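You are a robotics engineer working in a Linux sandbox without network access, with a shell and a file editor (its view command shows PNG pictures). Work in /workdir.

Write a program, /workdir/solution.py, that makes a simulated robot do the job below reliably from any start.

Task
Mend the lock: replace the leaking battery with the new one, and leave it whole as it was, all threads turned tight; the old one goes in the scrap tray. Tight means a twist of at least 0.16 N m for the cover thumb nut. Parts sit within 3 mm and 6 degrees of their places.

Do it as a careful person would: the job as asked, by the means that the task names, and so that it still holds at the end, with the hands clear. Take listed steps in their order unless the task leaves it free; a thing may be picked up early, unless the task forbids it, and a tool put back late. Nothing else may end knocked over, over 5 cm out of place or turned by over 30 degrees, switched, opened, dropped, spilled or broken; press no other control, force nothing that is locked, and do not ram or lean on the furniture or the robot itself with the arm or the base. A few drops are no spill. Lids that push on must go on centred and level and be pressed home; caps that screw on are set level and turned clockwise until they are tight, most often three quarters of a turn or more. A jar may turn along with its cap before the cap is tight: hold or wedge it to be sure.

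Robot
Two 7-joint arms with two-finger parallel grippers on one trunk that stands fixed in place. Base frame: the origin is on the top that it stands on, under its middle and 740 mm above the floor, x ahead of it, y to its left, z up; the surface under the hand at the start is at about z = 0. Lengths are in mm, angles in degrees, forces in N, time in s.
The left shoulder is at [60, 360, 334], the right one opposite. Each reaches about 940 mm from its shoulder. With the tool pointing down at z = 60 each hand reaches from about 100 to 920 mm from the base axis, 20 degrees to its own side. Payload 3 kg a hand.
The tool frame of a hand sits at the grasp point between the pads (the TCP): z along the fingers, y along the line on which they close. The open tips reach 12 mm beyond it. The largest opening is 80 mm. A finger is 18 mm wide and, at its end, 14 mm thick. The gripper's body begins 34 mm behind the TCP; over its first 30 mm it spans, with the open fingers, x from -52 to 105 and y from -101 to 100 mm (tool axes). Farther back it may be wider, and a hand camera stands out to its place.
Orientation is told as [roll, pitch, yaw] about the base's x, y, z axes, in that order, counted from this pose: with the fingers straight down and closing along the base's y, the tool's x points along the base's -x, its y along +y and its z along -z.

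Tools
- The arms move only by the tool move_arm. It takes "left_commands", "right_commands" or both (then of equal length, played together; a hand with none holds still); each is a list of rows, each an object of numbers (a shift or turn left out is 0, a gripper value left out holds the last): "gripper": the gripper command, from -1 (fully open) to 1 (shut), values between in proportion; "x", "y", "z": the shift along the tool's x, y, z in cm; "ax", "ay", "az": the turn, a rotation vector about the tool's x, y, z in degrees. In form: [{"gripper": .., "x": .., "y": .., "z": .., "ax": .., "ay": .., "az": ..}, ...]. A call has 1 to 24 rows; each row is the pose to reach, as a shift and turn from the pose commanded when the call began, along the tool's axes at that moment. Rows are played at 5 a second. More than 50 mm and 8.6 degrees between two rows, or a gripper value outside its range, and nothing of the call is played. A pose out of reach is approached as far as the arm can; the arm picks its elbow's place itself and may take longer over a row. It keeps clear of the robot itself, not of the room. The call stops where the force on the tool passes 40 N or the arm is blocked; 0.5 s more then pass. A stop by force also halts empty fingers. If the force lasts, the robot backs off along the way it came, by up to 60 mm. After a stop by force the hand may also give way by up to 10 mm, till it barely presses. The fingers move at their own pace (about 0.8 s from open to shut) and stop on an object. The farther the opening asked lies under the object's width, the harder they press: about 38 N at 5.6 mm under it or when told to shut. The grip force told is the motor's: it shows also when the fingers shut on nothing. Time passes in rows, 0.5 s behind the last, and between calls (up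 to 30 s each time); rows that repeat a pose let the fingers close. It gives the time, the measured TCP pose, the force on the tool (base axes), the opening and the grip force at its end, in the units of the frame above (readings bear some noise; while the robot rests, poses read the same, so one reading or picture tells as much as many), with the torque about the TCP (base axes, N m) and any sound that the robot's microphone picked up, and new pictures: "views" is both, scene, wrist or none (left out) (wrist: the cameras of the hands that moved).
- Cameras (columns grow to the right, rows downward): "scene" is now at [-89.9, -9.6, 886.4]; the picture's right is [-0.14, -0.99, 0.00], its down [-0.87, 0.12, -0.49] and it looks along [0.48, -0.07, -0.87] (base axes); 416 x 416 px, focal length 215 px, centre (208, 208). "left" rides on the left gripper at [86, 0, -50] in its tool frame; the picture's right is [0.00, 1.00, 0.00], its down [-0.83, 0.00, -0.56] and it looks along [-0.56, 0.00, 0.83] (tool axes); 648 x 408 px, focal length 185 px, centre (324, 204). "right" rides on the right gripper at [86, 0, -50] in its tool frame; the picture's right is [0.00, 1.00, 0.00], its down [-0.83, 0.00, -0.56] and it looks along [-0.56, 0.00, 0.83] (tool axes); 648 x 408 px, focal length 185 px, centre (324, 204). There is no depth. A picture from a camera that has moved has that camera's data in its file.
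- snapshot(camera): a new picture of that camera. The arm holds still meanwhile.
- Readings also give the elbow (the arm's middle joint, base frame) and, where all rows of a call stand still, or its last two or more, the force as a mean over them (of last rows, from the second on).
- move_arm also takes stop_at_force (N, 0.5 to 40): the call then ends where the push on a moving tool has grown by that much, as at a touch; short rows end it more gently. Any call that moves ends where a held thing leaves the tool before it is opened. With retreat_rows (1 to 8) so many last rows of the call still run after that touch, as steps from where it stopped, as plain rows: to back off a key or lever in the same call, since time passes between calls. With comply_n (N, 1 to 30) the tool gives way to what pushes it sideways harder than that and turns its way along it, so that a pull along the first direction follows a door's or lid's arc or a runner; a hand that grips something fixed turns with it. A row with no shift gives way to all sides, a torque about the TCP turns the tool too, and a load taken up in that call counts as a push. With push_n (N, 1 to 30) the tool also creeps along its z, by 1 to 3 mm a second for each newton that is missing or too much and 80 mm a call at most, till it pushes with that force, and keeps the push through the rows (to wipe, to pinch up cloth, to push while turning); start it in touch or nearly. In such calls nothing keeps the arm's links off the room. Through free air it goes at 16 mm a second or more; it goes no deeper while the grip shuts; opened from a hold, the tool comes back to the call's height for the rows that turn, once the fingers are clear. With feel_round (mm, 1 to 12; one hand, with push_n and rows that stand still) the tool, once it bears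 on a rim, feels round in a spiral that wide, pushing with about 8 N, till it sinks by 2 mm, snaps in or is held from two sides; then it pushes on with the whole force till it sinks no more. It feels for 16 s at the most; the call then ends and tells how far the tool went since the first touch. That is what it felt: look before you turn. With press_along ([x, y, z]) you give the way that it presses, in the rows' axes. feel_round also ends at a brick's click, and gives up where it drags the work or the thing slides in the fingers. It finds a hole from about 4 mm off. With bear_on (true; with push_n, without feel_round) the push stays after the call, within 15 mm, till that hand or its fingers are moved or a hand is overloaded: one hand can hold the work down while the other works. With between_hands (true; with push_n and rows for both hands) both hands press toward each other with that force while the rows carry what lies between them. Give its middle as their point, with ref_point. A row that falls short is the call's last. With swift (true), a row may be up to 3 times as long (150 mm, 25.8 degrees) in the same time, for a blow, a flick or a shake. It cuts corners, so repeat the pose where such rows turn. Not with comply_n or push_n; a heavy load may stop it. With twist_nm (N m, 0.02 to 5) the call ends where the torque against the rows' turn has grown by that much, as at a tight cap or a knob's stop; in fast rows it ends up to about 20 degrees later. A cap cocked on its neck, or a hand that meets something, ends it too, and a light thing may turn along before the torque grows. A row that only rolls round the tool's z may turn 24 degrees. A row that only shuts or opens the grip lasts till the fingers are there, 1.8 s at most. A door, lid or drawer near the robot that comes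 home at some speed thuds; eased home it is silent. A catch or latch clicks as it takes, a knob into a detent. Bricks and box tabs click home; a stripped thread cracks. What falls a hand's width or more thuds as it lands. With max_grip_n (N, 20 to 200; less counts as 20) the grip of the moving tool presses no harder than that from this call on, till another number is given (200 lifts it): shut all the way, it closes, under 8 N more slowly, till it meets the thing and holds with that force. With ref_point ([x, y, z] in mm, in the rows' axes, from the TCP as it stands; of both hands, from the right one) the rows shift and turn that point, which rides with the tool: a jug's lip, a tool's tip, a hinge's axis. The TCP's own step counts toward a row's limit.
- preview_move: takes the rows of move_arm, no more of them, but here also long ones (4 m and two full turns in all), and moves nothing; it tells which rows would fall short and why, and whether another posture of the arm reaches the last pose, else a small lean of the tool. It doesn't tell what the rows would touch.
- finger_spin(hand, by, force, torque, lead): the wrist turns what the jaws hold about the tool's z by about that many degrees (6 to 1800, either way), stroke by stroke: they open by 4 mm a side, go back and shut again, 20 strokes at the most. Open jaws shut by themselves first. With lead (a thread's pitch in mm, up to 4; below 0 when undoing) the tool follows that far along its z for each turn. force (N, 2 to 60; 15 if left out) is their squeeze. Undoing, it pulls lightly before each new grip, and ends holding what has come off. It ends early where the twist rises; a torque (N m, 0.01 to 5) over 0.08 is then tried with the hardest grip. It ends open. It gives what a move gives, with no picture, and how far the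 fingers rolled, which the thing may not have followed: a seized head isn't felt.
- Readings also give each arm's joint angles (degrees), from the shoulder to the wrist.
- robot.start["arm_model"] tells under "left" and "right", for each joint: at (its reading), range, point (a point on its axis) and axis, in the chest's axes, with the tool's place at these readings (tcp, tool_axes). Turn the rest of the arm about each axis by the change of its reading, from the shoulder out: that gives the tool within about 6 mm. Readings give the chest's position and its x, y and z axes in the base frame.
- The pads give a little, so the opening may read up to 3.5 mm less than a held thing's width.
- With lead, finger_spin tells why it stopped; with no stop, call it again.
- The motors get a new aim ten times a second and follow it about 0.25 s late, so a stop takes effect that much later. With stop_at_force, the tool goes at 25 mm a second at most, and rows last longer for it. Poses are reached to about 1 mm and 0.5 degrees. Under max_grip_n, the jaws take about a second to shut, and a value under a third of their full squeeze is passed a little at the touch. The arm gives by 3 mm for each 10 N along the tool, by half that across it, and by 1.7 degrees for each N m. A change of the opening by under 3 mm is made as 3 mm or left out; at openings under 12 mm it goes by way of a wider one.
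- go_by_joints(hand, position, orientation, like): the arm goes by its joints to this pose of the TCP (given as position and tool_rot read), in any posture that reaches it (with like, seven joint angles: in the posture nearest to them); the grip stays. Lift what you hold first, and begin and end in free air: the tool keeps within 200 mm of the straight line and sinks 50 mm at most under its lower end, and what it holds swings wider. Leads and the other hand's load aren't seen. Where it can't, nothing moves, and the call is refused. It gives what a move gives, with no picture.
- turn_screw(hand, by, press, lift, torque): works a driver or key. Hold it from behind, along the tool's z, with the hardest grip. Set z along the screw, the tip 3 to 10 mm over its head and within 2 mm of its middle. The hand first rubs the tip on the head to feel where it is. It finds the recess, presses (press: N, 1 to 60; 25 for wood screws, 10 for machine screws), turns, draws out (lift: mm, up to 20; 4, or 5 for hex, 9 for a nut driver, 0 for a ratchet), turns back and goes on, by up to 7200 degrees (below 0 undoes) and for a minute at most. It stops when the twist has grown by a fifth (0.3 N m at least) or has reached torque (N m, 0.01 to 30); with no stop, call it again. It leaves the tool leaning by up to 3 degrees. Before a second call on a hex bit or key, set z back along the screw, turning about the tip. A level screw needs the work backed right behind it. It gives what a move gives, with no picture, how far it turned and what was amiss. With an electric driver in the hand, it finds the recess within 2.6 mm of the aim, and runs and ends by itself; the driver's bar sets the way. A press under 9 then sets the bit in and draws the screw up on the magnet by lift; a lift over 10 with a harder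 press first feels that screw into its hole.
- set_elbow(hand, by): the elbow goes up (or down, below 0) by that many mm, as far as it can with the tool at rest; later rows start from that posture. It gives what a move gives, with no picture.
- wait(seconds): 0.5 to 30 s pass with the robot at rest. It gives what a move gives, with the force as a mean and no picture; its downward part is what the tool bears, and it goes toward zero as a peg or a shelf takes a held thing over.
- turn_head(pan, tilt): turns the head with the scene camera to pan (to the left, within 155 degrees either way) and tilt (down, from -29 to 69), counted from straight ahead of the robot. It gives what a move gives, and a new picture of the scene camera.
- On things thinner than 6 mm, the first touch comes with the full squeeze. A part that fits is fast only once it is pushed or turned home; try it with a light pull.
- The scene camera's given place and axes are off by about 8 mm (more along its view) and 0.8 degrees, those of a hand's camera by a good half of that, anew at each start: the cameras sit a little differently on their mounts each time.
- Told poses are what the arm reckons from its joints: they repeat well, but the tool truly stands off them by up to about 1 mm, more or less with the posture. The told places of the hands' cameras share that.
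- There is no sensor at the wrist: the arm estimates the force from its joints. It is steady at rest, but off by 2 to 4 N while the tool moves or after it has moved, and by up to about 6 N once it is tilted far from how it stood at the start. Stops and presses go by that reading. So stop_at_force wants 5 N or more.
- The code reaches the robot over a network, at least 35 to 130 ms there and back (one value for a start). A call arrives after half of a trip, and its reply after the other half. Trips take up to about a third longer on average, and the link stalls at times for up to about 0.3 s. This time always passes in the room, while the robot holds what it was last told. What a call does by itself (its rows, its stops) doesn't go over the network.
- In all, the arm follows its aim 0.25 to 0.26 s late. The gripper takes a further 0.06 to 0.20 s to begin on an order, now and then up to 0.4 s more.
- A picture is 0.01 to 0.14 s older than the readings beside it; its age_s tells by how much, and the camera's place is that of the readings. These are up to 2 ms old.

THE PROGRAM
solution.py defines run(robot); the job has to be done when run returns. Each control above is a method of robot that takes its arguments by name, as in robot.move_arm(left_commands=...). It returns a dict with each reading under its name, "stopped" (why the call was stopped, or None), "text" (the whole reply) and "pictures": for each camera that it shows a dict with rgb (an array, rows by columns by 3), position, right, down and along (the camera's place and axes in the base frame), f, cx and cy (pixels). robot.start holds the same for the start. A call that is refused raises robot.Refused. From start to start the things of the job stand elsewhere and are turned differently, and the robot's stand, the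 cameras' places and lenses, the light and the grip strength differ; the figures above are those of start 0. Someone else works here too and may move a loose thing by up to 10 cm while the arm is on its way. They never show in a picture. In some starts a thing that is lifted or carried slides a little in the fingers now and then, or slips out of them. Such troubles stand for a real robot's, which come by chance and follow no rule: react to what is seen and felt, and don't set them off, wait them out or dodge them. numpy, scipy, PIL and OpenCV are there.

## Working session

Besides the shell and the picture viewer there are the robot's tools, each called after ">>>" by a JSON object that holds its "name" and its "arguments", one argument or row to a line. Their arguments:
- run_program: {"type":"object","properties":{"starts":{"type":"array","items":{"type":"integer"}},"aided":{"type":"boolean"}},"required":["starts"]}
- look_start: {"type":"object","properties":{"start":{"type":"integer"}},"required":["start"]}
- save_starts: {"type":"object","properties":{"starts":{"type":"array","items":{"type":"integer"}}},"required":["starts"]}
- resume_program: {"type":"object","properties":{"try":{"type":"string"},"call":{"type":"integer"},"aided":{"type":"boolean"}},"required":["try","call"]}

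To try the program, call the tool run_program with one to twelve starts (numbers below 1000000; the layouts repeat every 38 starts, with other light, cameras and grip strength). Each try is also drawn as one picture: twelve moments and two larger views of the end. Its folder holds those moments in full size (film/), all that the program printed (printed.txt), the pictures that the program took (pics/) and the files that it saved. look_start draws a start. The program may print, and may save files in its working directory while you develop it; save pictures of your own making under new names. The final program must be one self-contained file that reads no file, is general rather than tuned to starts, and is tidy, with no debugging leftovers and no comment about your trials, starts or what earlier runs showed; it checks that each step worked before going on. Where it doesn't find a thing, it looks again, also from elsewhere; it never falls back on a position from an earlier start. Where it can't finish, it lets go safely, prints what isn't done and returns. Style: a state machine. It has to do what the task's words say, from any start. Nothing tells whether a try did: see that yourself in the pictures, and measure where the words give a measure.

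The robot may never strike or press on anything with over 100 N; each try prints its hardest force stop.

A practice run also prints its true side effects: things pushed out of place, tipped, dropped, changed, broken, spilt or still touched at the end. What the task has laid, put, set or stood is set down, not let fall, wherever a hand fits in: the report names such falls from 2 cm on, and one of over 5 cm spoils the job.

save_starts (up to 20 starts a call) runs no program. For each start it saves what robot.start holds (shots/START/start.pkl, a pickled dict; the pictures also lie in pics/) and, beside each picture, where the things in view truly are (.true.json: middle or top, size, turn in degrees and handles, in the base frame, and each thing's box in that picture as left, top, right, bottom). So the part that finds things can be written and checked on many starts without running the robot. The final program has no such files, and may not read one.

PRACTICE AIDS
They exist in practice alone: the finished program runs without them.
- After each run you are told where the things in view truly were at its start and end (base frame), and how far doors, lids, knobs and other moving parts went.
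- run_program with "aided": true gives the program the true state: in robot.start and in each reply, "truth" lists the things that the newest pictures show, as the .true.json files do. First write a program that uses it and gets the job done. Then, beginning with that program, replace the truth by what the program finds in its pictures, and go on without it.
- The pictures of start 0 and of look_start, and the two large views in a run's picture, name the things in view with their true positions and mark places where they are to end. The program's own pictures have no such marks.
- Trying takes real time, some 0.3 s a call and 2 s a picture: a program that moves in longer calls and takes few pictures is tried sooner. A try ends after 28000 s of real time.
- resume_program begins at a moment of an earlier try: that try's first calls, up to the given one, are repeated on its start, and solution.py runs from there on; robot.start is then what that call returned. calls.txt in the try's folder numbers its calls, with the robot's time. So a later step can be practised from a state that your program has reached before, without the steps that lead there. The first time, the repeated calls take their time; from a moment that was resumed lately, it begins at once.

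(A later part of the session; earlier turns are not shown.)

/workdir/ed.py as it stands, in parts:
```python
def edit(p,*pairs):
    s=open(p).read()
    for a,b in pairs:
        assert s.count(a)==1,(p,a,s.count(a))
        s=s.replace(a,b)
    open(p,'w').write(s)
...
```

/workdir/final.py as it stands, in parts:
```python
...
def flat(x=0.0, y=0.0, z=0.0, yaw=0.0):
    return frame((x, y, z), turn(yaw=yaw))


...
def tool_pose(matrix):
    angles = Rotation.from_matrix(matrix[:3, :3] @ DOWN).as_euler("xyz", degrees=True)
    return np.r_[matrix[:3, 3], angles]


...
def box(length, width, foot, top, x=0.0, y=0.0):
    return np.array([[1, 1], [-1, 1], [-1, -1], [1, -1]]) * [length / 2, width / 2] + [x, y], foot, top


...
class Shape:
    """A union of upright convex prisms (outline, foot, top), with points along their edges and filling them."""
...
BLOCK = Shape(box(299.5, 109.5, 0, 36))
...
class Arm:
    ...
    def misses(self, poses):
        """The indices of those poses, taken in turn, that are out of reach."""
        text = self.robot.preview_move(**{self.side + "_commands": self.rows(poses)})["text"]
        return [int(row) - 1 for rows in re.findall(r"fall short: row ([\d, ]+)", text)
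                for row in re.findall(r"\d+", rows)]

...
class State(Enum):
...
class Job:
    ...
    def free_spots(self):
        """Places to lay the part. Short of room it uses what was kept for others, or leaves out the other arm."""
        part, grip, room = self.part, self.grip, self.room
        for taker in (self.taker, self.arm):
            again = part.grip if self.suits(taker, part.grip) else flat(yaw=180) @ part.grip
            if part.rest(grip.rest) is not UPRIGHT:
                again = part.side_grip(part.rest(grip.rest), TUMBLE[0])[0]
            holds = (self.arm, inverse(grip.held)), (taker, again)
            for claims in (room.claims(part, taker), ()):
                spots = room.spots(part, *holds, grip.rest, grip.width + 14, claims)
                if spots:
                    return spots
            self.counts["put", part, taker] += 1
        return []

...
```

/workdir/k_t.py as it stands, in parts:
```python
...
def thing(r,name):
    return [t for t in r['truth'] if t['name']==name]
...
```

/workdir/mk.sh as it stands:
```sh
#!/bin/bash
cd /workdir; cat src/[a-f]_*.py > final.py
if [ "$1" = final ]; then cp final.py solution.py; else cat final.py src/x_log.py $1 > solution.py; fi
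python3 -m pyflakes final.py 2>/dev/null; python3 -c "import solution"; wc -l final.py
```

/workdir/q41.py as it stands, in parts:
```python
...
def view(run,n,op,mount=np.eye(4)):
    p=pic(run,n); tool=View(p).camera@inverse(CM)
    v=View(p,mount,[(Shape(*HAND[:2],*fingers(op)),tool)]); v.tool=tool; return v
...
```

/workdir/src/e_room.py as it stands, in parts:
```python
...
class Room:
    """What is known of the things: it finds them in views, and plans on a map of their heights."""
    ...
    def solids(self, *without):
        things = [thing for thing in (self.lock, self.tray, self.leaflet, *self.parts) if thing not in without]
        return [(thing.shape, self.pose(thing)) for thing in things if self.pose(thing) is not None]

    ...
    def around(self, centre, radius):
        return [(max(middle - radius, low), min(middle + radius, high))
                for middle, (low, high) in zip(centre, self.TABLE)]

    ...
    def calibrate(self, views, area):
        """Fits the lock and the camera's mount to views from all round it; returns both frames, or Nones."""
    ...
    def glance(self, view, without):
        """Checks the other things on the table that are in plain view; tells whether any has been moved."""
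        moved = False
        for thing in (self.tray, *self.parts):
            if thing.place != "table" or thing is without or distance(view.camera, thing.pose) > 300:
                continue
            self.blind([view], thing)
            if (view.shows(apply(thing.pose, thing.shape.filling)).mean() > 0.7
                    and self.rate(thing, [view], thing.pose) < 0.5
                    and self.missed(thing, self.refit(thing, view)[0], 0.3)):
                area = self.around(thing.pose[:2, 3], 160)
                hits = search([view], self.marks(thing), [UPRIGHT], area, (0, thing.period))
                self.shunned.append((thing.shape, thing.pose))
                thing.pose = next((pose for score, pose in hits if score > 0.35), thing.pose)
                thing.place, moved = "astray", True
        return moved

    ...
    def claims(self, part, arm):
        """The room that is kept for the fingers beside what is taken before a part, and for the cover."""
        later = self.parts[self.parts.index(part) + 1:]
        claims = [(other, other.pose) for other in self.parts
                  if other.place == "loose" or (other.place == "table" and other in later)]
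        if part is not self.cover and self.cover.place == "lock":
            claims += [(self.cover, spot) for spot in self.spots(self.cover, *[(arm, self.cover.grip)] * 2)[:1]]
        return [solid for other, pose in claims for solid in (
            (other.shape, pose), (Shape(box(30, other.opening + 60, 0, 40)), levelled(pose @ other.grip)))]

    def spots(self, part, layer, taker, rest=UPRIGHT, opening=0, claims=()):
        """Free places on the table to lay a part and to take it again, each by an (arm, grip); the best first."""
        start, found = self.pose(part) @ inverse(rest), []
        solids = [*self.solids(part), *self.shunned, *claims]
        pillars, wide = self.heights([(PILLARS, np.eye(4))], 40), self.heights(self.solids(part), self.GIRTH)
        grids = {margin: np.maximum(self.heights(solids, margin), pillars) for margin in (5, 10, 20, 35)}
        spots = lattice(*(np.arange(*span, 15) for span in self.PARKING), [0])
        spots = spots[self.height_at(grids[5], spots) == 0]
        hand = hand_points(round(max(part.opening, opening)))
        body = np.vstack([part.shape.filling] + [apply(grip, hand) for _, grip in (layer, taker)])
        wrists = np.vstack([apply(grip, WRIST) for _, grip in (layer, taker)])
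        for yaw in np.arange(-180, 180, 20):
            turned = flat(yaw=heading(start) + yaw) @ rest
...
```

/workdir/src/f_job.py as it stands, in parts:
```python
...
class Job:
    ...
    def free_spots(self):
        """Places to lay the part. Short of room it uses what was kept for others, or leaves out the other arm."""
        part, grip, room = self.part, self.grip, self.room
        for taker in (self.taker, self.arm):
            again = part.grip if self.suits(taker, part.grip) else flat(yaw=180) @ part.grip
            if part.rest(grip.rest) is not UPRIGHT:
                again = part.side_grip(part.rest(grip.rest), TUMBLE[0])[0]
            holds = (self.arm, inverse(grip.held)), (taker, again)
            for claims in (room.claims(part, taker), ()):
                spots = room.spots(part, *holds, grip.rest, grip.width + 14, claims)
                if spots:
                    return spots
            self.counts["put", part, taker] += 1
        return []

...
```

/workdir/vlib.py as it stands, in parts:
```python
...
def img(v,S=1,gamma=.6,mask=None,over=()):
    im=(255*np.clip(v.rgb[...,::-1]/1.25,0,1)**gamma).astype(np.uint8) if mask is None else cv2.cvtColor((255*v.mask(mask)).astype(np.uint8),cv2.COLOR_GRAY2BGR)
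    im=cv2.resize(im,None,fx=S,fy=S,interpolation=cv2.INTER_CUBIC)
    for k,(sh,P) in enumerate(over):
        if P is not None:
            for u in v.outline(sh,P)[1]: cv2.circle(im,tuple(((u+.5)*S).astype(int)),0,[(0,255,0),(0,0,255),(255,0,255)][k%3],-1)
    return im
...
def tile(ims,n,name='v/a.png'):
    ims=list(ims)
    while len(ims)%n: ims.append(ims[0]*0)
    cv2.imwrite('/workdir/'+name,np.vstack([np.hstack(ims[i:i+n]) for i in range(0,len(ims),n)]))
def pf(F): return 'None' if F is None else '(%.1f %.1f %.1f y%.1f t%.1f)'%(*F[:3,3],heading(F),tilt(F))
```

View /workdir/v/a.png

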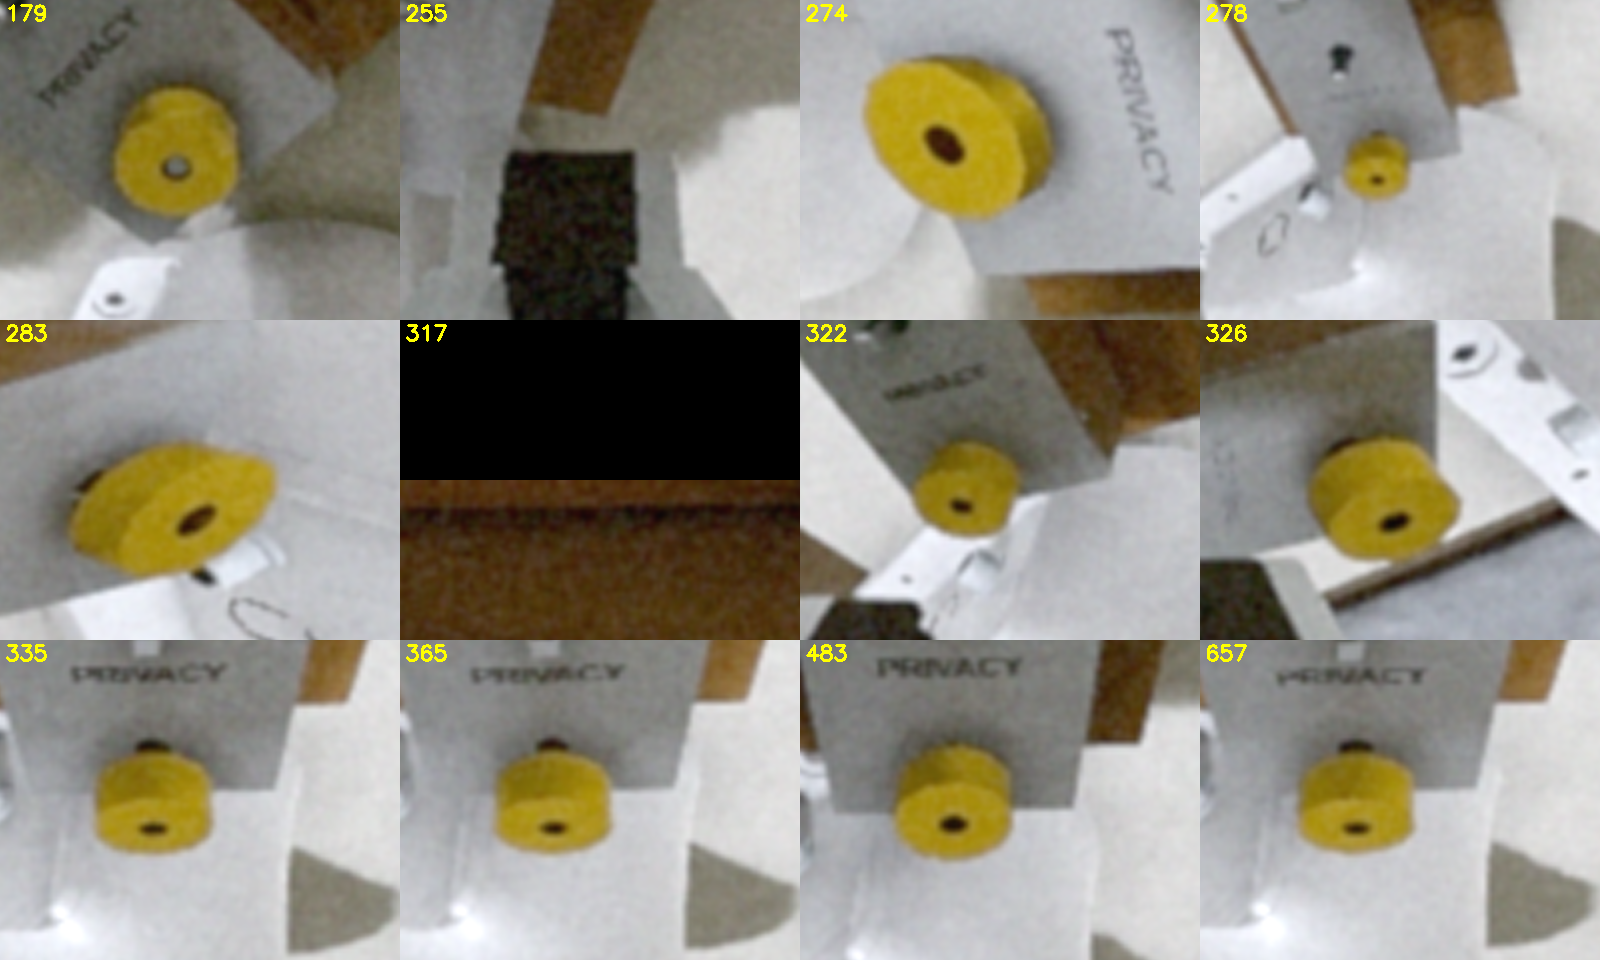

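```bash
cd /workdir; cat ed.py src/x_stop.py; python3 - <<'E'
from ed import *
edit(E,"""                self.shunned.append((thing.shape, thing.pose))
                thing.pose = next(""","""                thing.pose = next(""")
edit(E,"""        solids = [*self.solids(part), *self.shunned, *claims]
""","""        solids = [*self.solids(part), *claims]
        solids += [(thing.shape, pose) for thing in (self.tray, *self.parts) if thing.place == "astray"
                   for pose in thing.misses[-1:]]
""")
edit(E,"""        \"\"\"The room that is kept for the fingers beside what is taken before a part, and for the cover.\"\"\"""",
"""        \"\"\"The room that is kept for the fingers beside what is taken before a part, and for the cover.\"\"\"""")
edit(E,"""            claims += [(self.cover, spot) for spot in self.spots(self.cover, *[(arm, self.cover.grip)] * 2)[:1]]
""","""            spots = self.spots(self.cover, *[(arm, self.cover.grip)] * 2, claims=self.shunned)
            claims += [(self.cover, spot) for spot in spots[:1]]
""")
edit(F,"""        \"\"\"Places to lay the part. Short of room it uses what was kept for others, or leaves out the other arm.\"\"\"
        part, grip, room = self.part, self.grip, self.room
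        for taker in (self.taker, self.arm):
""","""        \"\"\"Places to lay the part.

        Short of room it uses what was kept for others, then leaves out the other arm, then tries shunned places.
        \"\"\"
        part, grip, room = self.part, self.grip, self.room
        for taker, shunned in ((self.taker, room.shunned), (self.arm, room.shunned), (self.arm, [])):
""")
edit(F,"""            for claims in (room.claims(part, taker), ()):
                spots = room.spots(part, *holds, grip.rest, grip.width + 14, claims)
""","""            for claims in (room.claims(part, taker), []):
                spots = room.spots(part, *holds, grip.rest, grip.width + 14, claims + shunned)
""")
E
git diff --stat 2>/dev/null; diff old/src_057/e_room.py src/e_room.py; diff old/src_057/f_job.py src/f_job.py; ls runs | grep -E "start(26|64|102)$"
```

```text
def edit(p,*pairs):
    s=open(p).read()
    for a,b in pairs:
        assert s.count(a)==1,(p,a,s.count(a))
        s=s.replace(a,b)
    open(p,'w').write(s)
def between(p,a,b,new):
    s=open(p).read(); i=s.index(a); j=s.index(b,i) if b else len(s); open(p,'w').write(s[:i]+new+s[j:])
A,B,C,D,E,F,X=['/workdir/src/'+n+'.py' for n in ('a_geometry','b_things','c_vision','d_arm','e_room','f_job','x_log')]

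def RESUME(job):
    restore(job); rec=job.recover
    job.recover=lambda: rec() if job.counts['troubles',job.part,job.target]<2 else State.DONE
012_start26
032_start64
037_start102Traceback (most recent call last):
  File "<stdin>", line 2, in <module>
  File "/workdir/ed.py", line 3, in edit
    for a,b in pairs:
        ^^^
ValueError: too many values to unpack (expected 2)
```

```bash
cd /workdir; python3 - <<'E'
from ed import *
edit(E,("""                self.shunned.append((thing.shape, thing.pose))
                thing.pose = next(""","""                thing.pose = next("""),
("""        solids = [*self.solids(part), *self.shunned, *claims]
""","""        solids = [*self.solids(part), *claims]
        solids += [(thing.shape, pose) for thing in (self.tray, *self.parts) if thing.place == "astray"
                   for pose in thing.misses[-1:]]
"""),
("""            claims += [(self.cover, spot) for spot in self.spots(self.cover, *[(arm, self.cover.grip)] * 2)[:1]]
""","""            spots = self.spots(self.cover, *[(arm, self.cover.grip)] * 2, claims=self.shunned)
            claims += [(self.cover, spot) for spot in spots[:1]]
"""))
edit(F,("""        \"\"\"Places to lay the part. Short of room it uses what was kept for others, or leaves out the other arm.\"\"\"
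        part, grip, room = self.part, self.grip, self.room
        for taker in (self.taker, self.arm):
""","""        \"\"\"Places to lay the part.

        Short of room it uses what was kept for others, then leaves out the other arm, then tries shunned places.
        \"\"\"
        part, grip, room = self.part, self.grip, self.room
        for taker, shunned in ((self.taker, room.shunned), (self.arm, room.shunned), (self.arm, [])):
"""),
("""            for claims in (room.claims(part, taker), ()):
                spots = room.spots(part, *holds, grip.rest, grip.width + 14, claims)
""","""            for claims in (room.claims(part, taker), []):
                spots = room.spots(part, *holds, grip.rest, grip.width + 14, claims + shunned)
"""))
E
for r in 012_start26 032_start64 037_start102; do echo $r; ls runs/$r | grep -v pkl | tr '\n' ' '; grep -A14 "UNSCREW far" runs/$r/log.txt | head -20; grep calib runs/$r/log.txt; done
cat > src/x_140.py <<'E'

def RESUME(job):
    plan = job.plan
    job.plan = lambda: State.DONE if job.room.nuts[0].place == "table" or job.counts['troubles', job.part, job.target] else plan()
E
./mk.sh src/x_140.py; python3 q42.py | grep -E "free|shunned"
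```

```text
012_start26
calls.txt film film.png pics printed.txt solution.py 032_start64
calls.txt film film.png full.txt log.txt pics printed.txt solution.py  230.1 #169 UNSCREW far nut l
 230.1 #171    range 65
 344.9 #211 LIFT far nut l
 344.9 #212    held p27 0.95 d -0.0 -0.0 a-0.0 op 22.4 ERR -2.0 1.0 1.1 y-21.8 tilt 0
 346.4 #213 LAY far nut l
 354.2 #218    refit p28 scrap tray 0.71 moved (0.3 -1.0 0.0 y-0.1 t0.0) ERR -0.5 1.2 0.0 y-0.1 tilt 0
 354.2 #218    held p28 0.86 d -0.0 -0.0 a0.0 op 22.4 ERR -1.6 1.2 1.2 y-21.6 tilt 0
 355.7 #219    goal [500.0, 120.0, 14.3, 0.0, 0.0, -98.7]
 359.2 #220    touch z15.0
 359.2 #220 RELEASE far nut l
 362.0 #223    refit p29 far nut 1.00 moved (1.1 -0.2 0.0 y0.0 t0.0) ERR -0.5 0.6 0.0 y-21.6 tilt 0
 362.0 #223 REACH near nut l
 365.7 #227    refit p30 lever 0.71 moved (-1.5 -1.7 0.0 y-0.0 t0.0) ERR -2.0 -1.2 0.0 y-0.2 tilt 0
 365.7 #227    refit p30 lock 0.90 moved (1.0 -0.1 0.0 y-0.4 t0.0) ERR 0.4 -0.1 0.0 y-0.1 tilt 0
 365.7 #227    refit p30 near nut 0.93 moved (-0.8 0.1 0.0 y0.0 t0.0) ERR -1.1 0.1 -0.0 y-0.1 tilt 0
  28.0 #20    calib p4 3 (178.7 -119.2 0.0 y-98.8 t0.0) ERR -0.7 -0.4 0.0 y0.2 tilt 0 mount [ 2.  -3.6  0.8] 2.8s
  75.5 #52    calib p10 3 (178.7 -118.9 0.0 y-99.1 t0.0) ERR -1.1 -0.4 0.0 y-0.1 tilt 0 mount [ 4.3 -1.6 -9.5] 2.2s
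037_start102
calls.txt film film.png full.txt log.txt pics printed.txt solution.py  234.5 #170 UNSCREW far nut l
 234.5 #172    range 65
 346.7 #212 LIFT far nut l
 346.7 #213    held p28 0.62 d 0.0 -0.6 a0.0 op 22.4 ERR -1.8 1.2 0.2 y20.6 tilt 0
 348.1 #214 LAY far nut l
 359.8 #221    held p29 0.59 d 0.0 -0.6 a-0.0 op 22.4 ERR -2.2 1.7 0.6 y21.4 tilt 0
 361.0 #222    goal [395.0, 450.0, 13.9, 0.0, 0.0, -59.4]
 364.5 #223    touch z14.4
 364.5 #223 RELEASE far nut l
 367.1 #226    refit p30 far nut 1.00 moved (2.7 0.2 0.0 y0.0 t0.0) ERR 0.4 0.2 0.0 y21.5 tilt 0
 367.1 #226 REACH near nut l
 371.6 #230    refit p31 lock 0.81 moved (1.8 -2.3 0.0 y0.1 t0.0) ERR 1.0 0.2 0.0 y-0.3 tilt 0
 371.6 #230    refit p31 near nut 0.97 moved (-0.7 0.2 0.0 y-0.0 t0.0) ERR 0.9 0.3 -0.0 y-0.3 tilt 0
 371.6 #230 GRASP near nut l
 377.0 #233 UNSCREW near nut l
  28.9 #21    calib p5 3 (179.5 -120.1 0.0 y-99.0 t0.0) ERR 0.1 0.5 0.0 y0.0 tilt 0 mount [-1.7  1.8 -6.7] 2.3s
  80.6 #58    calib p11 3 (179.2 -120.4 0.0 y-98.9 t0.0) ERR 0.4 0.3 0.0 y0.1 tilt 0 mount [-3.1 -0.4 -6.3] 2.8s
1793 final.py
free ['(395.0 390.0 0.0 y-17.0 t0.0)', '(410.0 390.0 0.0 y-17.0 t0.0)', '(410.0 375.0 0.0 y-17.0 t0.0)', '(395.0 375.0 0.0 y3.0 t0.0)'] 0.6185581684112549
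shunned ['(395.0 390.0 0.0 y-17.0 t0.0)', '(410.0 390.0 0.0 y-17.0 t0.0)', '(410.0 375.0 0.0 y-17.0 t0.0)', '(395.0 375.0 0.0 y3.0 t0.0)']
free ['(395.0 345.0 0.0 y-52.0 t0.0)', '(410.0 345.0 0.0 y-52.0 t0.0)', '(410.0 330.0 0.0 y-52.0 t0.0)', '(395.0 345.0 0.0 y-32.0 t0.0)'] 0.7338285446166992
shunned ['(395.0 345.0 0.0 y-52.0 t0.0)', '(410.0 345.0 0.0 y-52.0 t0.0)', '(410.0 330.0 0.0 y-52.0 t0.0)', '(395.0 345.0 0.0 y-32.0 t0.0)']
grep: runs/012_start26/log.txt: No such file or directory
grep: runs/012_start26/log.txt: No such file or directory
```

>>> {"name": "run_program", "arguments": {
  "starts": [140],
  "aided": true
}}

```text
start 140: the program ran to its end; ended at 331 s after 202 calls; force stops 0; side effects: none; picture: runs/058_start140/film.png
truly, at the start (base frame, mm): door lock middle [179.0, -120.0, 48.0], turned -99.0 degrees; new battery middle [312.0, -425.0, 17.0], turned 160.0 degrees; lock cover middle [179.0, -120.0, 55.0], turned -99.0 degrees; door lever middle [226.0, -153.0, 95.0], turned -99.0 degrees; lock scrap top [347.0, 164.0, 4.0], turned -127.0 degrees; leaflet middle [557.0, -221.0, 133.0], turned -77.0 degrees; parts board middle [312.0, -383.0, 4.0], turned -100.0 degrees; scrap tray middle [347.0, 164.0, 15.0], turned -127.0 degrees
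truly, at the end (base frame, mm): door lock middle [177.0, -121.0, 48.0], turned -99.0 degrees; new battery middle [319.0, -240.0, 9.0], turned 160.0 degrees; lock cover middle [177.0, -121.0, 55.0], turned -99.0 degrees; cover thumb nut middle [606.0, 254.0, 7.0], turned 23.0 degrees; thumb turn middle [560.0, 450.0, 11.0], turned -60.0 degrees; door lever middle [329.0, 440.0, 21.0], turned 101.0 degrees; lock scrap top [347.0, 164.0, 4.0], turned -127.0 degrees; scrap tray middle [347.0, 164.0, 15.0], turned -127.0 degrees; leaflet middle [557.0, -221.0, 133.0], turned -77.0 degrees
t 330.9 calls 202 pics 29
```

```bash
cd /workdir; awk '$1>=166 && $1<=214' runs/037_start102/full.txt | cut -c1-260 | awk 'NR<12 || NR>40 || NR%4==0'
```

```text
166 229.0 move_arm {} 1 [[161.6, -234.5, 157.2], [0.3, -0.2, -144.3], [0.9, 0.2, -0.4], 35.7, 0.0, [51.5, 25.7, 30.0, 115.4, -18.3, 43.1, -51.8], [0.03, 0.0, 0.0]] 
167 229.0 snapshot {'camera': 'left'} 0 [None, None, None, None, None, None, None] taken
168 230.7 move_arm {} 3 [[161.6, -234.0, 123.0], [0.0, -0.1, -144.7], [-0.9, -1.0, -0.6], 35.7, 0.0, [52.7, 29.5, 28.3, 115.2, -21.1, 40.2, -50.5], [0.11, -0.19, 0.0]] 
169 233.3 move_arm {'stop_at_force': 8.0} 10 [[162.2, -234.1, 86.9], [0.0, -0.1, -144.6], [0.4, -0.5, -0.9], 35.7, 0.0, [54.3, 33.7, 26.1, 114.6, -23.9, 36.8, -48.6], [0.15, 0.07, 0.24]] 
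170 234.5 move_arm {'max_grip_n': 200} 1 [[162.1, -234.0, 87.0], [0.0, -0.1, -144.6], [0.0, 0.0, -0.6], 23.9, 34.8, [54.3, 33.7, 26.1, 114.7, -23.9, 36.8, -48.6], [0.15, 0.06, 0.26]] 
171 234.5 preview_move {} 11 [None, None, None, None, None, None, None] left hand would fall short: row 4, 5, 6, 7, 8, 9, 10, 11 (row 4: the arm would meet the robot's body; short by 0.0 mm and 3.0 degrees; no clear posture reaches the last pose from here; it 
172 234.5 preview_move {} 15 [None, None, None, None, None, None, None] left hand would fall short: row 8, 9, 10, 11, 12, 13, 14, 15 (row 8: the arm would meet the robot's body; short by 0.0 mm and 9.0 degrees; no clear posture reaches the last pose from here;
173 235.6 move_arm {} 1 [[162.1, -234.0, 87.0], [0.0, -0.1, -144.6], [-0.1, 0.1, -0.7], 23.9, 34.7, [54.3, 33.7, 26.1, 114.7, -23.9, 36.8, -48.6], [0.16, 0.01, 0.24]] 
174 238.3 move_arm {} 9 [[161.7, -234.1, 87.1], [0.0, -0.3, -158.4], [0.3, -0.9, -2.2], 31.2, 0.0, [52.2, 34.3, 28.3, 114.5, -25.7, 37.3, -61.3], [0.08, 0.03, 0.05]] 
175 241.1 move_arm {} 9 [[161.5, -233.9, 87.3], [0.0, -0.3, -158.2], [0.7, 0.1, -0.2], 31.5, 0.0, [51.2, 34.6, 29.3, 114.5, -26.7, 37.5, -60.5], [0.12, -0.04, -0.05]] 
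176 244.2 move_arm {} 9 [[161.9, -234.0, 87.4], [0.0, 0.0, -158.4], [-0.1, -0.1, -1.8], 31.2, 0.2, [51.6, 34.5, 28.9, 114.4, -26.7, 37.7, -60.6], [0.1, -0.03, 0.11]] 
177 247.3 move_arm {} 9 [[161.9, -234.3, 87.5], [-0.1, -0.2, -158.3], [-1.0, -0.2, -0.8], 31.5, 0.0, [51.6, 34.5, 28.9, 114.3, -26.2, 37.6, -60.9], [0.09, -0.18, 0.07]] 
181 258.7 move_arm {} 9 [[161.8, -234.7, 88.6], [0.1, -0.1, -158.4], [-0.3, 0.9, -0.2], 31.5, 0.1, [52.4, 34.1, 28.1, 114.5, -25.6, 37.3, -61.3], [-0.06, -0.16, 0.05]] 
185 270.5 move_arm {} 9 [[161.7, -233.8, 88.9], [0.0, -0.1, -158.3], [1.3, 1.4, -0.7], 31.5, 0.1, [52.1, 34.1, 28.4, 114.5, -25.8, 37.5, -61.1], [0.02, 0.17, 0.05]] 
189 282.6 move_arm {} 9 [[161.8, -234.5, 90.2], [0.0, -0.3, -158.4], [-0.6, -0.6, -1.0], 31.5, 0.2, [52.3, 33.9, 28.2, 114.5, -25.2, 37.5, -61.6], [0.09, -0.16, 0.07]] 
193 294.4 move_arm {} 9 [[161.7, -233.9, 90.5], [0.2, -0.1, -158.4], [0.0, -1.2, -1.5], 31.5, 0.1, [51.3, 34.1, 29.3, 114.7, -26.6, 37.6, -60.6], [0.25, 0.01, -0.11]] 
197 305.8 move_arm {} 9 [[162.3, -234.1, 91.6], [0.2, -0.1, -158.3], [-0.6, 0.0, -1.1], 31.5, 0.0, [51.3, 34.0, 29.3, 114.6, -26.3, 37.7, -60.8], [0.01, -0.13, -0.07]] 
201 317.4 move_arm {} 9 [[162.1, -233.9, 92.3], [0.0, 0.0, -158.4], [-0.6, -0.2, 0.0], 31.5, 0.0, [51.5, 33.8, 29.1, 114.6, -26.1, 38.0, -61.0], [0.24, -0.1, 0.06]] 
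205 328.7 move_arm {} 9 [[162.1, -233.8, 93.2], [0.0, 0.1, -158.3], [-1.0, 0.3, -1.1], 31.5, 0.1, [51.4, 33.8, 29.3, 114.5, -26.3, 38.2, -60.7], [0.1, -0.25, -0.02]] 
206 331.6 move_arm {} 9 [[162.1, -233.9, 93.7], [0.1, 0.1, -158.5], [-0.5, -0.1, -2.1], 31.2, 0.0, [51.9, 33.5, 28.7, 114.7, -25.7, 37.9, -61.4], [-0.11, -0.05, -0.15]] 
207 334.5 move_arm {} 9 [[161.8, -233.8, 93.2], [0.2, -0.1, -158.1], [0.8, -1.0, 0.1], 31.5, 0.1, [52.0, 33.5, 28.5, 114.8, -25.5, 37.6, -61.1], [0.16, -0.1, -0.07]] 
208 337.5 move_arm {} 9 [[162.0, -234.1, 93.8], [0.0, 0.0, -158.2], [0.3, -0.1, -3.7], 31.2, 0.1, [51.0, 33.9, 29.6, 114.5, -26.5, 38.3, -60.5], [0.03, 0.12, 0.01]] 
209 340.4 move_arm {} 9 [[161.6, -233.7, 93.6], [0.0, 0.0, -158.4], [0.1, -0.3, -1.6], 31.5, 0.1, [51.2, 33.8, 29.4, 114.6, -26.2, 38.1, -60.9], [0.02, 0.0, 0.13]] 
210 343.6 move_arm {} 9 [[161.9, -233.8, 93.9], [0.3, -0.2, -158.3], [-1.8, -1.1, -1.8], 31.2, 0.1, [51.5, 33.5, 29.0, 114.9, -25.8, 37.5, -61.1], [0.31, -0.12, -0.04]] 
211 345.4 move_arm {} 4 [[160.8, -232.5, 93.5], [-0.5, 0.0, -108.5], [-2.0, 4.6, 1.1], 22.4, 35.0, [59.9, 31.3, 20.5, 115.3, -17.1, 36.4, -16.9], [0.19, -0.03, -0.11]] 
212 346.7 move_arm {'stop_at_force': 6} 3 [[162.0, -234.0, 103.1], [0.1, -0.2, -108.4], [0.9, -0.6, -1.8], 22.4, 35.2, [59.9, 30.2, 20.6, 115.5, -17.2, 37.0, -16.7], [0.06, 0.03, -0.02]] 
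213 346.7 snapshot {'camera': 'left'} 0 [None, None, None, None, None, None, None] taken
214 348.1 move_arm {} 2 [[161.6, -233.9, 113.5], [0.1, -0.1, -108.5], [-0.2, 0.8, -1.7], 22.4, 35.0, [59.4, 29.0, 21.2, 115.6, -16.6, 38.1, -17.2], [0.02, 0.04, -0.14]] 
```

```bash
cd /workdir; tail -22 runs/058_start140/log.txt; awk '$1>=146 && $1<=197' runs/058_start140/full.txt | cut -c1-200 | awk 'NR<12 || NR>40 || NR%3==0'; grep -m2 "would meet" runs/058_start140/full.txt | tail -2 | cut -c100-600
python3 - <<'E'
from q41 import *
run='057_start140'
room=Room(); room.lock.pose=flat(179,-120,0,-99)
vs=[view(run,n+'_left',80) for n in ('014','019','023')]
pose,mount=room.calibrate(vs,room.around(np.array([179.,-120]),150)); print(pf(pose))
ims=[]
for n,op in (('179',36),('255',0)):
    v=view(run,n+'_left',op,mount); print(np.round(tool_pose(v.tool),1))
    sh=Shape(*BLOCK.prisms,box(270,58.3,37,73))
    ims.append(img(v,2,over=[(sh,flat(179,-120,0,-99)),(sh,flat(151,-127,0,-108))]))
tile(ims,1)
E
```

```text
 167.3 #122    held p23 0.86 d -0.0 -0.0 a0.0 op 12.4 ERR -0.4 0.5 0.0 y0.1 tilt 0
 168.7 #123    ! move_arm heard: pop
 168.7 #123 LAY thumb turn l
 179.5 #130    held p24 0.91 d -0.0 0.1 a-0.0 op 12.4 ERR -0.6 -0.1 0.2 y-0.4 tilt 0
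 180.6 #131    goal [560.0, 450.0, 15.2, 0.0, 0.0, 30.3]
 184.0 #132    touch z15.2
 184.0 #132 RELEASE thumb turn l
 186.6 #135    refit p25 thumb turn 0.96 moved (0.5 -0.7 0.0 y0.2 t0.0) ERR 0.3 -0.6 0.0 y0.3 tilt 0
 186.6 #135 REACH far nut l
 195.6 #141    refit p26 lock 0.73 moved (0.0 0.4 0.0 y0.0 t0.0) ERR -0.1 0.9 0.0 y-0.0 tilt 0
 195.6 #141    refit p26 far nut 0.96 moved (0.2 -0.2 0.0 y-0.0 t0.0) ERR 0.8 0.6 0.0 y-0.0 tilt 0
 195.6 #141 GRASP far nut l
 202.6 #146 UNSCREW far nut l
 202.6 #148    range 65
 311.8 #188 LIFT far nut l
 311.8 #189    held p27 0.58 d -0.0 -1.0 a0.0 op 22.5 ERR -1.8 1.2 0.2 y-21.5 tilt 0
 313.0 #190 LAY far nut l
 324.0 #197    held p28 0.74 d -0.0 -1.2 a0.0 op 22.5 ERR -1.6 1.3 0.2 y-21.9 tilt 0
 325.0 #198    goal [605.0, 255.0, 14.3, 0.0, 0.0, 1.0]
 328.4 #199    touch z14.7
 328.4 #199 RELEASE far nut l
 330.9 #202    refit p29 far nut 1.00 moved (2.7 -0.4 0.0 y0.0 t0.0) ERR 0.8 -0.2 0.0 y-21.9 tilt 0
146 202.6 move_arm {'max_grip_n': 200} 1 [[160.9, -234.2, 87.2], [0.1, -0.1, -144.4], [-1.9, 4.3, 1.7], 24.0, 40.4, [49.1, 35.4, 31.6, 114.3, -29.3, 38.1, -44.9], [-0.2, 0.01, 0.01]] 
147 202.6 preview_move {} 11 [None, None, None, None, None, None, None] left hand would fall short: row 4, 5, 6, 7, 8, 9, 10, 11 (row 4: the arm would meet the robot's body; short by 0.0 mm and 3.0 de
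148 202.6 preview_move {} 15 [None, None, None, None, None, None, None] left hand would fall short: row 8, 9, 10, 11, 12, 13, 14, 15 (row 8: the arm would meet the robot's body; short by 0.0 mm and 9.
149 203.4 move_arm {} 1 [[160.9, -234.2, 87.2], [0.1, -0.1, -144.4], [-2.4, 1.8, 0.5], 24.0, 40.9, [49.1, 35.4, 31.6, 114.3, -29.3, 38.2, -44.9], [-0.09, -0.08, -0.03]] 
150 206.0 move_arm {} 9 [[162.1, -234.7, 86.9], [0.3, 0.1, -158.4], [-0.1, -1.6, -1.7], 31.0, 0.2, [47.7, 36.0, 33.0, 114.1, -31.3, 38.5, -57.7], [0.04, 0.03, -0.01]] 
151 208.8 move_arm {} 9 [[161.6, -234.7, 86.9], [0.5, 0.0, -158.3], [0.5, 0.9, 0.5], 31.5, 0.1, [47.2, 36.2, 33.6, 114.2, -31.9, 38.4, -57.2], [-0.15, 0.09, 0.01]] 
152 211.5 move_arm {} 9 [[161.4, -234.3, 87.3], [0.5, 0.0, -158.5], [-1.0, 1.0, 1.7], 31.0, 0.0, [48.0, 35.7, 32.7, 114.4, -30.9, 38.1, -57.9], [-0.18, -0.14, 0.01]] 
153 214.3 move_arm {} 9 [[161.4, -234.9, 87.9], [0.5, 0.0, -158.3], [-0.4, -0.5, 1.2], 31.5, 0.1, [47.5, 35.9, 33.2, 114.3, -31.3, 38.3, -57.4], [-0.05, -0.03, 0.05]] 
154 217.0 move_arm {} 9 [[161.3, -234.7, 87.9], [0.3, 0.2, -158.4], [-0.3, 1.1, -0.2], 31.0, 0.1, [47.2, 36.1, 33.7, 114.1, -31.8, 38.8, -57.2], [-0.15, -0.02, -0.03]] 
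155 219.8 move_arm {} 9 [[162.1, -234.9, 88.7], [0.4, 0.0, -158.5], [-0.8, -0.5, 0.1], 31.5, 0.0, [47.6, 35.8, 33.1, 114.2, -31.0, 38.5, -57.9], [-0.16, -0.03, 0.07]] 
156 222.5 move_arm {} 9 [[161.1, -234.9, 88.3], [0.4, 0.0, -158.2], [-1.3, -0.2, -1.7], 31.0, 0.0, [47.2, 36.0, 33.6, 114.2, -31.5, 38.5, -57.2], [-0.16, -0.08, 0.09]] 
157 225.3 move_arm {} 9 [[161.1, -234.9, 88.1], [0.4, 0.0, -158.6], [-0.6, -1.0, -0.8], 31.5, 0.0, [46.8, 36.2, 34.1, 114.1, -32.1, 38.8, -57.3], [0.08, -0.01, 0.06]] 
160 234.0 move_arm {} 9 [[161.4, -234.1, 88.8], [0.2, 0.3, -158.6], [-1.7, -0.3, -1.3], 31.0, 0.1, [46.8, 36.1, 34.1, 114.1, -32.2, 39.1, -57.2], [-0.15, -0.12, 0.08]] 
163 242.7 move_arm {} 9 [[161.7, -234.8, 89.8], [0.1, 0.2, -158.1], [1.1, -1.5, -0.3], 31.5, 0.0, [47.9, 35.7, 33.0, 114.0, -30.7, 39.0, -57.7], [-0.04, 0.22, 0.06]] 
166 251.2 move_arm {} 9 [[162.3, -235.0, 90.5], [0.1, 0.0, -158.3], [-1.1, 0.2, -0.1], 30.9, 0.0, [47.6, 35.7, 33.2, 114.0, -30.4, 39.0, -58.2], [-0.14, -0.15, -0.01]] 
169 259.8 move_arm {} 9 [[162.0, -234.9, 90.7], [0.2, 0.0, -158.0], [-3.2, 0.0, 1.0], 31.5, 0.0, [47.7, 35.5, 33.1, 114.1, -30.4, 38.9, -57.8], [-0.28, -0.29, -0.02]] 
172 268.3 move_arm {} 9 [[161.8, -234.8, 92.0], [0.2, 0.2, -158.2], [-1.0, 0.2, -0.3], 31.0, 0.1, [47.7, 35.4, 33.2, 114.1, -30.7, 39.1, -57.8], [-0.19, -0.03, -0.03]] 
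175 277.1 move_arm {} 9 [[161.2, -234.8, 92.1], [0.5, 0.1, -158.2], [-0.2, 0.0, -1.5], 31.5, 0.0, [47.3, 35.4, 33.5, 114.3, -31.0, 38.8, -57.6], [-0.12, 0.01, -0.12]] 
178 286.4 move_arm {} 9 [[162.2, -235.2, 92.8], [0.3, 0.1, -158.5], [-0.7, -1.0, 0.0], 31.0, 0.0, [47.2, 35.5, 33.7, 114.1, -30.8, 39.1, -58.0], [-0.1, 0.1, -0.1]] 
181 295.1 move_arm {} 9 [[161.8, -234.5, 93.6], [0.3, 0.1, -158.2], [-1.4, 0.3, 0.5], 31.5, 0.1, [47.1, 35.4, 33.9, 114.2, -30.9, 39.2, -57.7], [-0.14, -0.16, 0.14]] 
184 303.4 move_arm {} 9 [[161.9, -234.9, 93.4], [0.5, 0.1, -158.4], [-1.7, -0.8, 1.0], 31.0, 0.0, [46.8, 35.5, 34.1, 114.3, -31.4, 39.0, -57.5], [-0.04, -0.14, -0.05]] 
186 309.1 move_arm {} 9 [[161.8, -234.7, 93.8], [0.4, 0.2, -158.3], [0.5, 0.0, 0.6], 30.8, 0.0, [47.2, 35.2, 33.7, 114.4, -30.9, 39.0, -57.7], [-0.07, 0.07, 0.02]] 
187 310.6 move_arm {} 4 [[159.5, -233.4, 93.3], [0.1, 0.0, -105.6], [-3.3, 6.2, 4.1], 22.5, 41.2, [56.1, 32.3, 24.6, 115.1, -21.8, 37.0, -10.7], [-0.03, -0.07, 0.06]] 
188 311.8 move_arm {'stop_at_force': 6} 3 [[161.9, -235.0, 103.5], [0.3, -0.1, -105.5], [-1.0, 1.1, 1.1], 22.5, 40.8, [55.6, 31.3, 25.0, 115.0, -21.2, 37.8, -11.1], [-0.27, -0.04, -0.02]] 
189 311.8 snapshot {'camera': 'left'} 0 [None, None, None, None, None, None, None] taken
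190 313.0 move_arm {} 2 [[161.8, -234.6, 113.9], [0.3, -0.1, -105.5], [-0.3, 0.6, 0.1], 22.5, 40.6, [55.2, 30.0, 25.6, 115.3, -20.5, 38.8, -11.6], [-0.17, 0.07, 0.0]] 
191 313.0 preview_move {} 8 [None, None, None, None, None, None, None] every row is in reach
192 313.0 preview_move {} 22 [None, None, None, None, None, None, None] every row is in reach
193 318.4 move_arm {} 16 [[332.1, 30.2, 61.0], [-0.1, -0.1, -59.6], [-1.2, 0.0, -0.2], 22.5, 40.8, [35.0, 15.5, 12.8, 150.0, -12.8, 15.1, 0.1], [-0.06, 0.0, 0.06]] 
194 322.2 move_arm {} 16 [[607.5, 253.6, 59.8], [-0.2, -0.3, 0.6], [0.5, -1.1, -1.0], 22.5, 40.8, [13.5, 28.4, -2.3, 125.0, 2.8, 26.2, 9.6], [-0.08, 0.1, -0.01]] 
195 323.2 wait {'seconds': 0.5} 0 [[607.3, 253.3, 59.9], [-0.2, -0.4, 0.6], [0.5, -1.1, -1.0], 22.5, 40.5, [13.5, 28.4, -2.3, 125.1, 2.8, 26.2, 9.6], [-0.07, 0.1, -0.02]] 
196 324.0 move_arm {} 1 [[605.0, 254.6, 60.5], [-0.1, 0.1, 1.1], [0.9, -0.4, -1.9], 22.5, 40.8, [13.5, 28.1, -2.4, 125.3, 2.9, 26.7, 10.0], [-0.05, 0.17, -0.03]] 
197 324.0 snapshot {'camera': 'left'} 0 [None, None, None, None, None, None, None] taken
 row 4, 5, 6, 7, 8, 9, 10, 11 (row 4: the arm would meet the robot's body; short by 0.0 mm and 3.0 degrees; no clear posture reaches the last pose from here; it does with the tool turned by [-29.0, 7.0, 0.0] degrees about the base axes)
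 row 8, 9, 10, 11, 12, 13, 14, 15 (row 8: the arm would meet the robot's body; short by 0.0 mm and 9.0 degrees; no clear posture reaches the last pose from here; it does with the tool turned by [-29.0, 7.0, 0.0] degrees about the base axes)
(179.4 -119.9 0.0 y-99.0 t0.0)
[ 1.610e+02 -2.346e+02  1.565e+02  2.000e-01 -1.000e-01 -1.442e+02]
[ 1.544e+02 -2.312e+02  1.035e+02 -2.000e-01 -1.000e-01 -9.320e+01]
```

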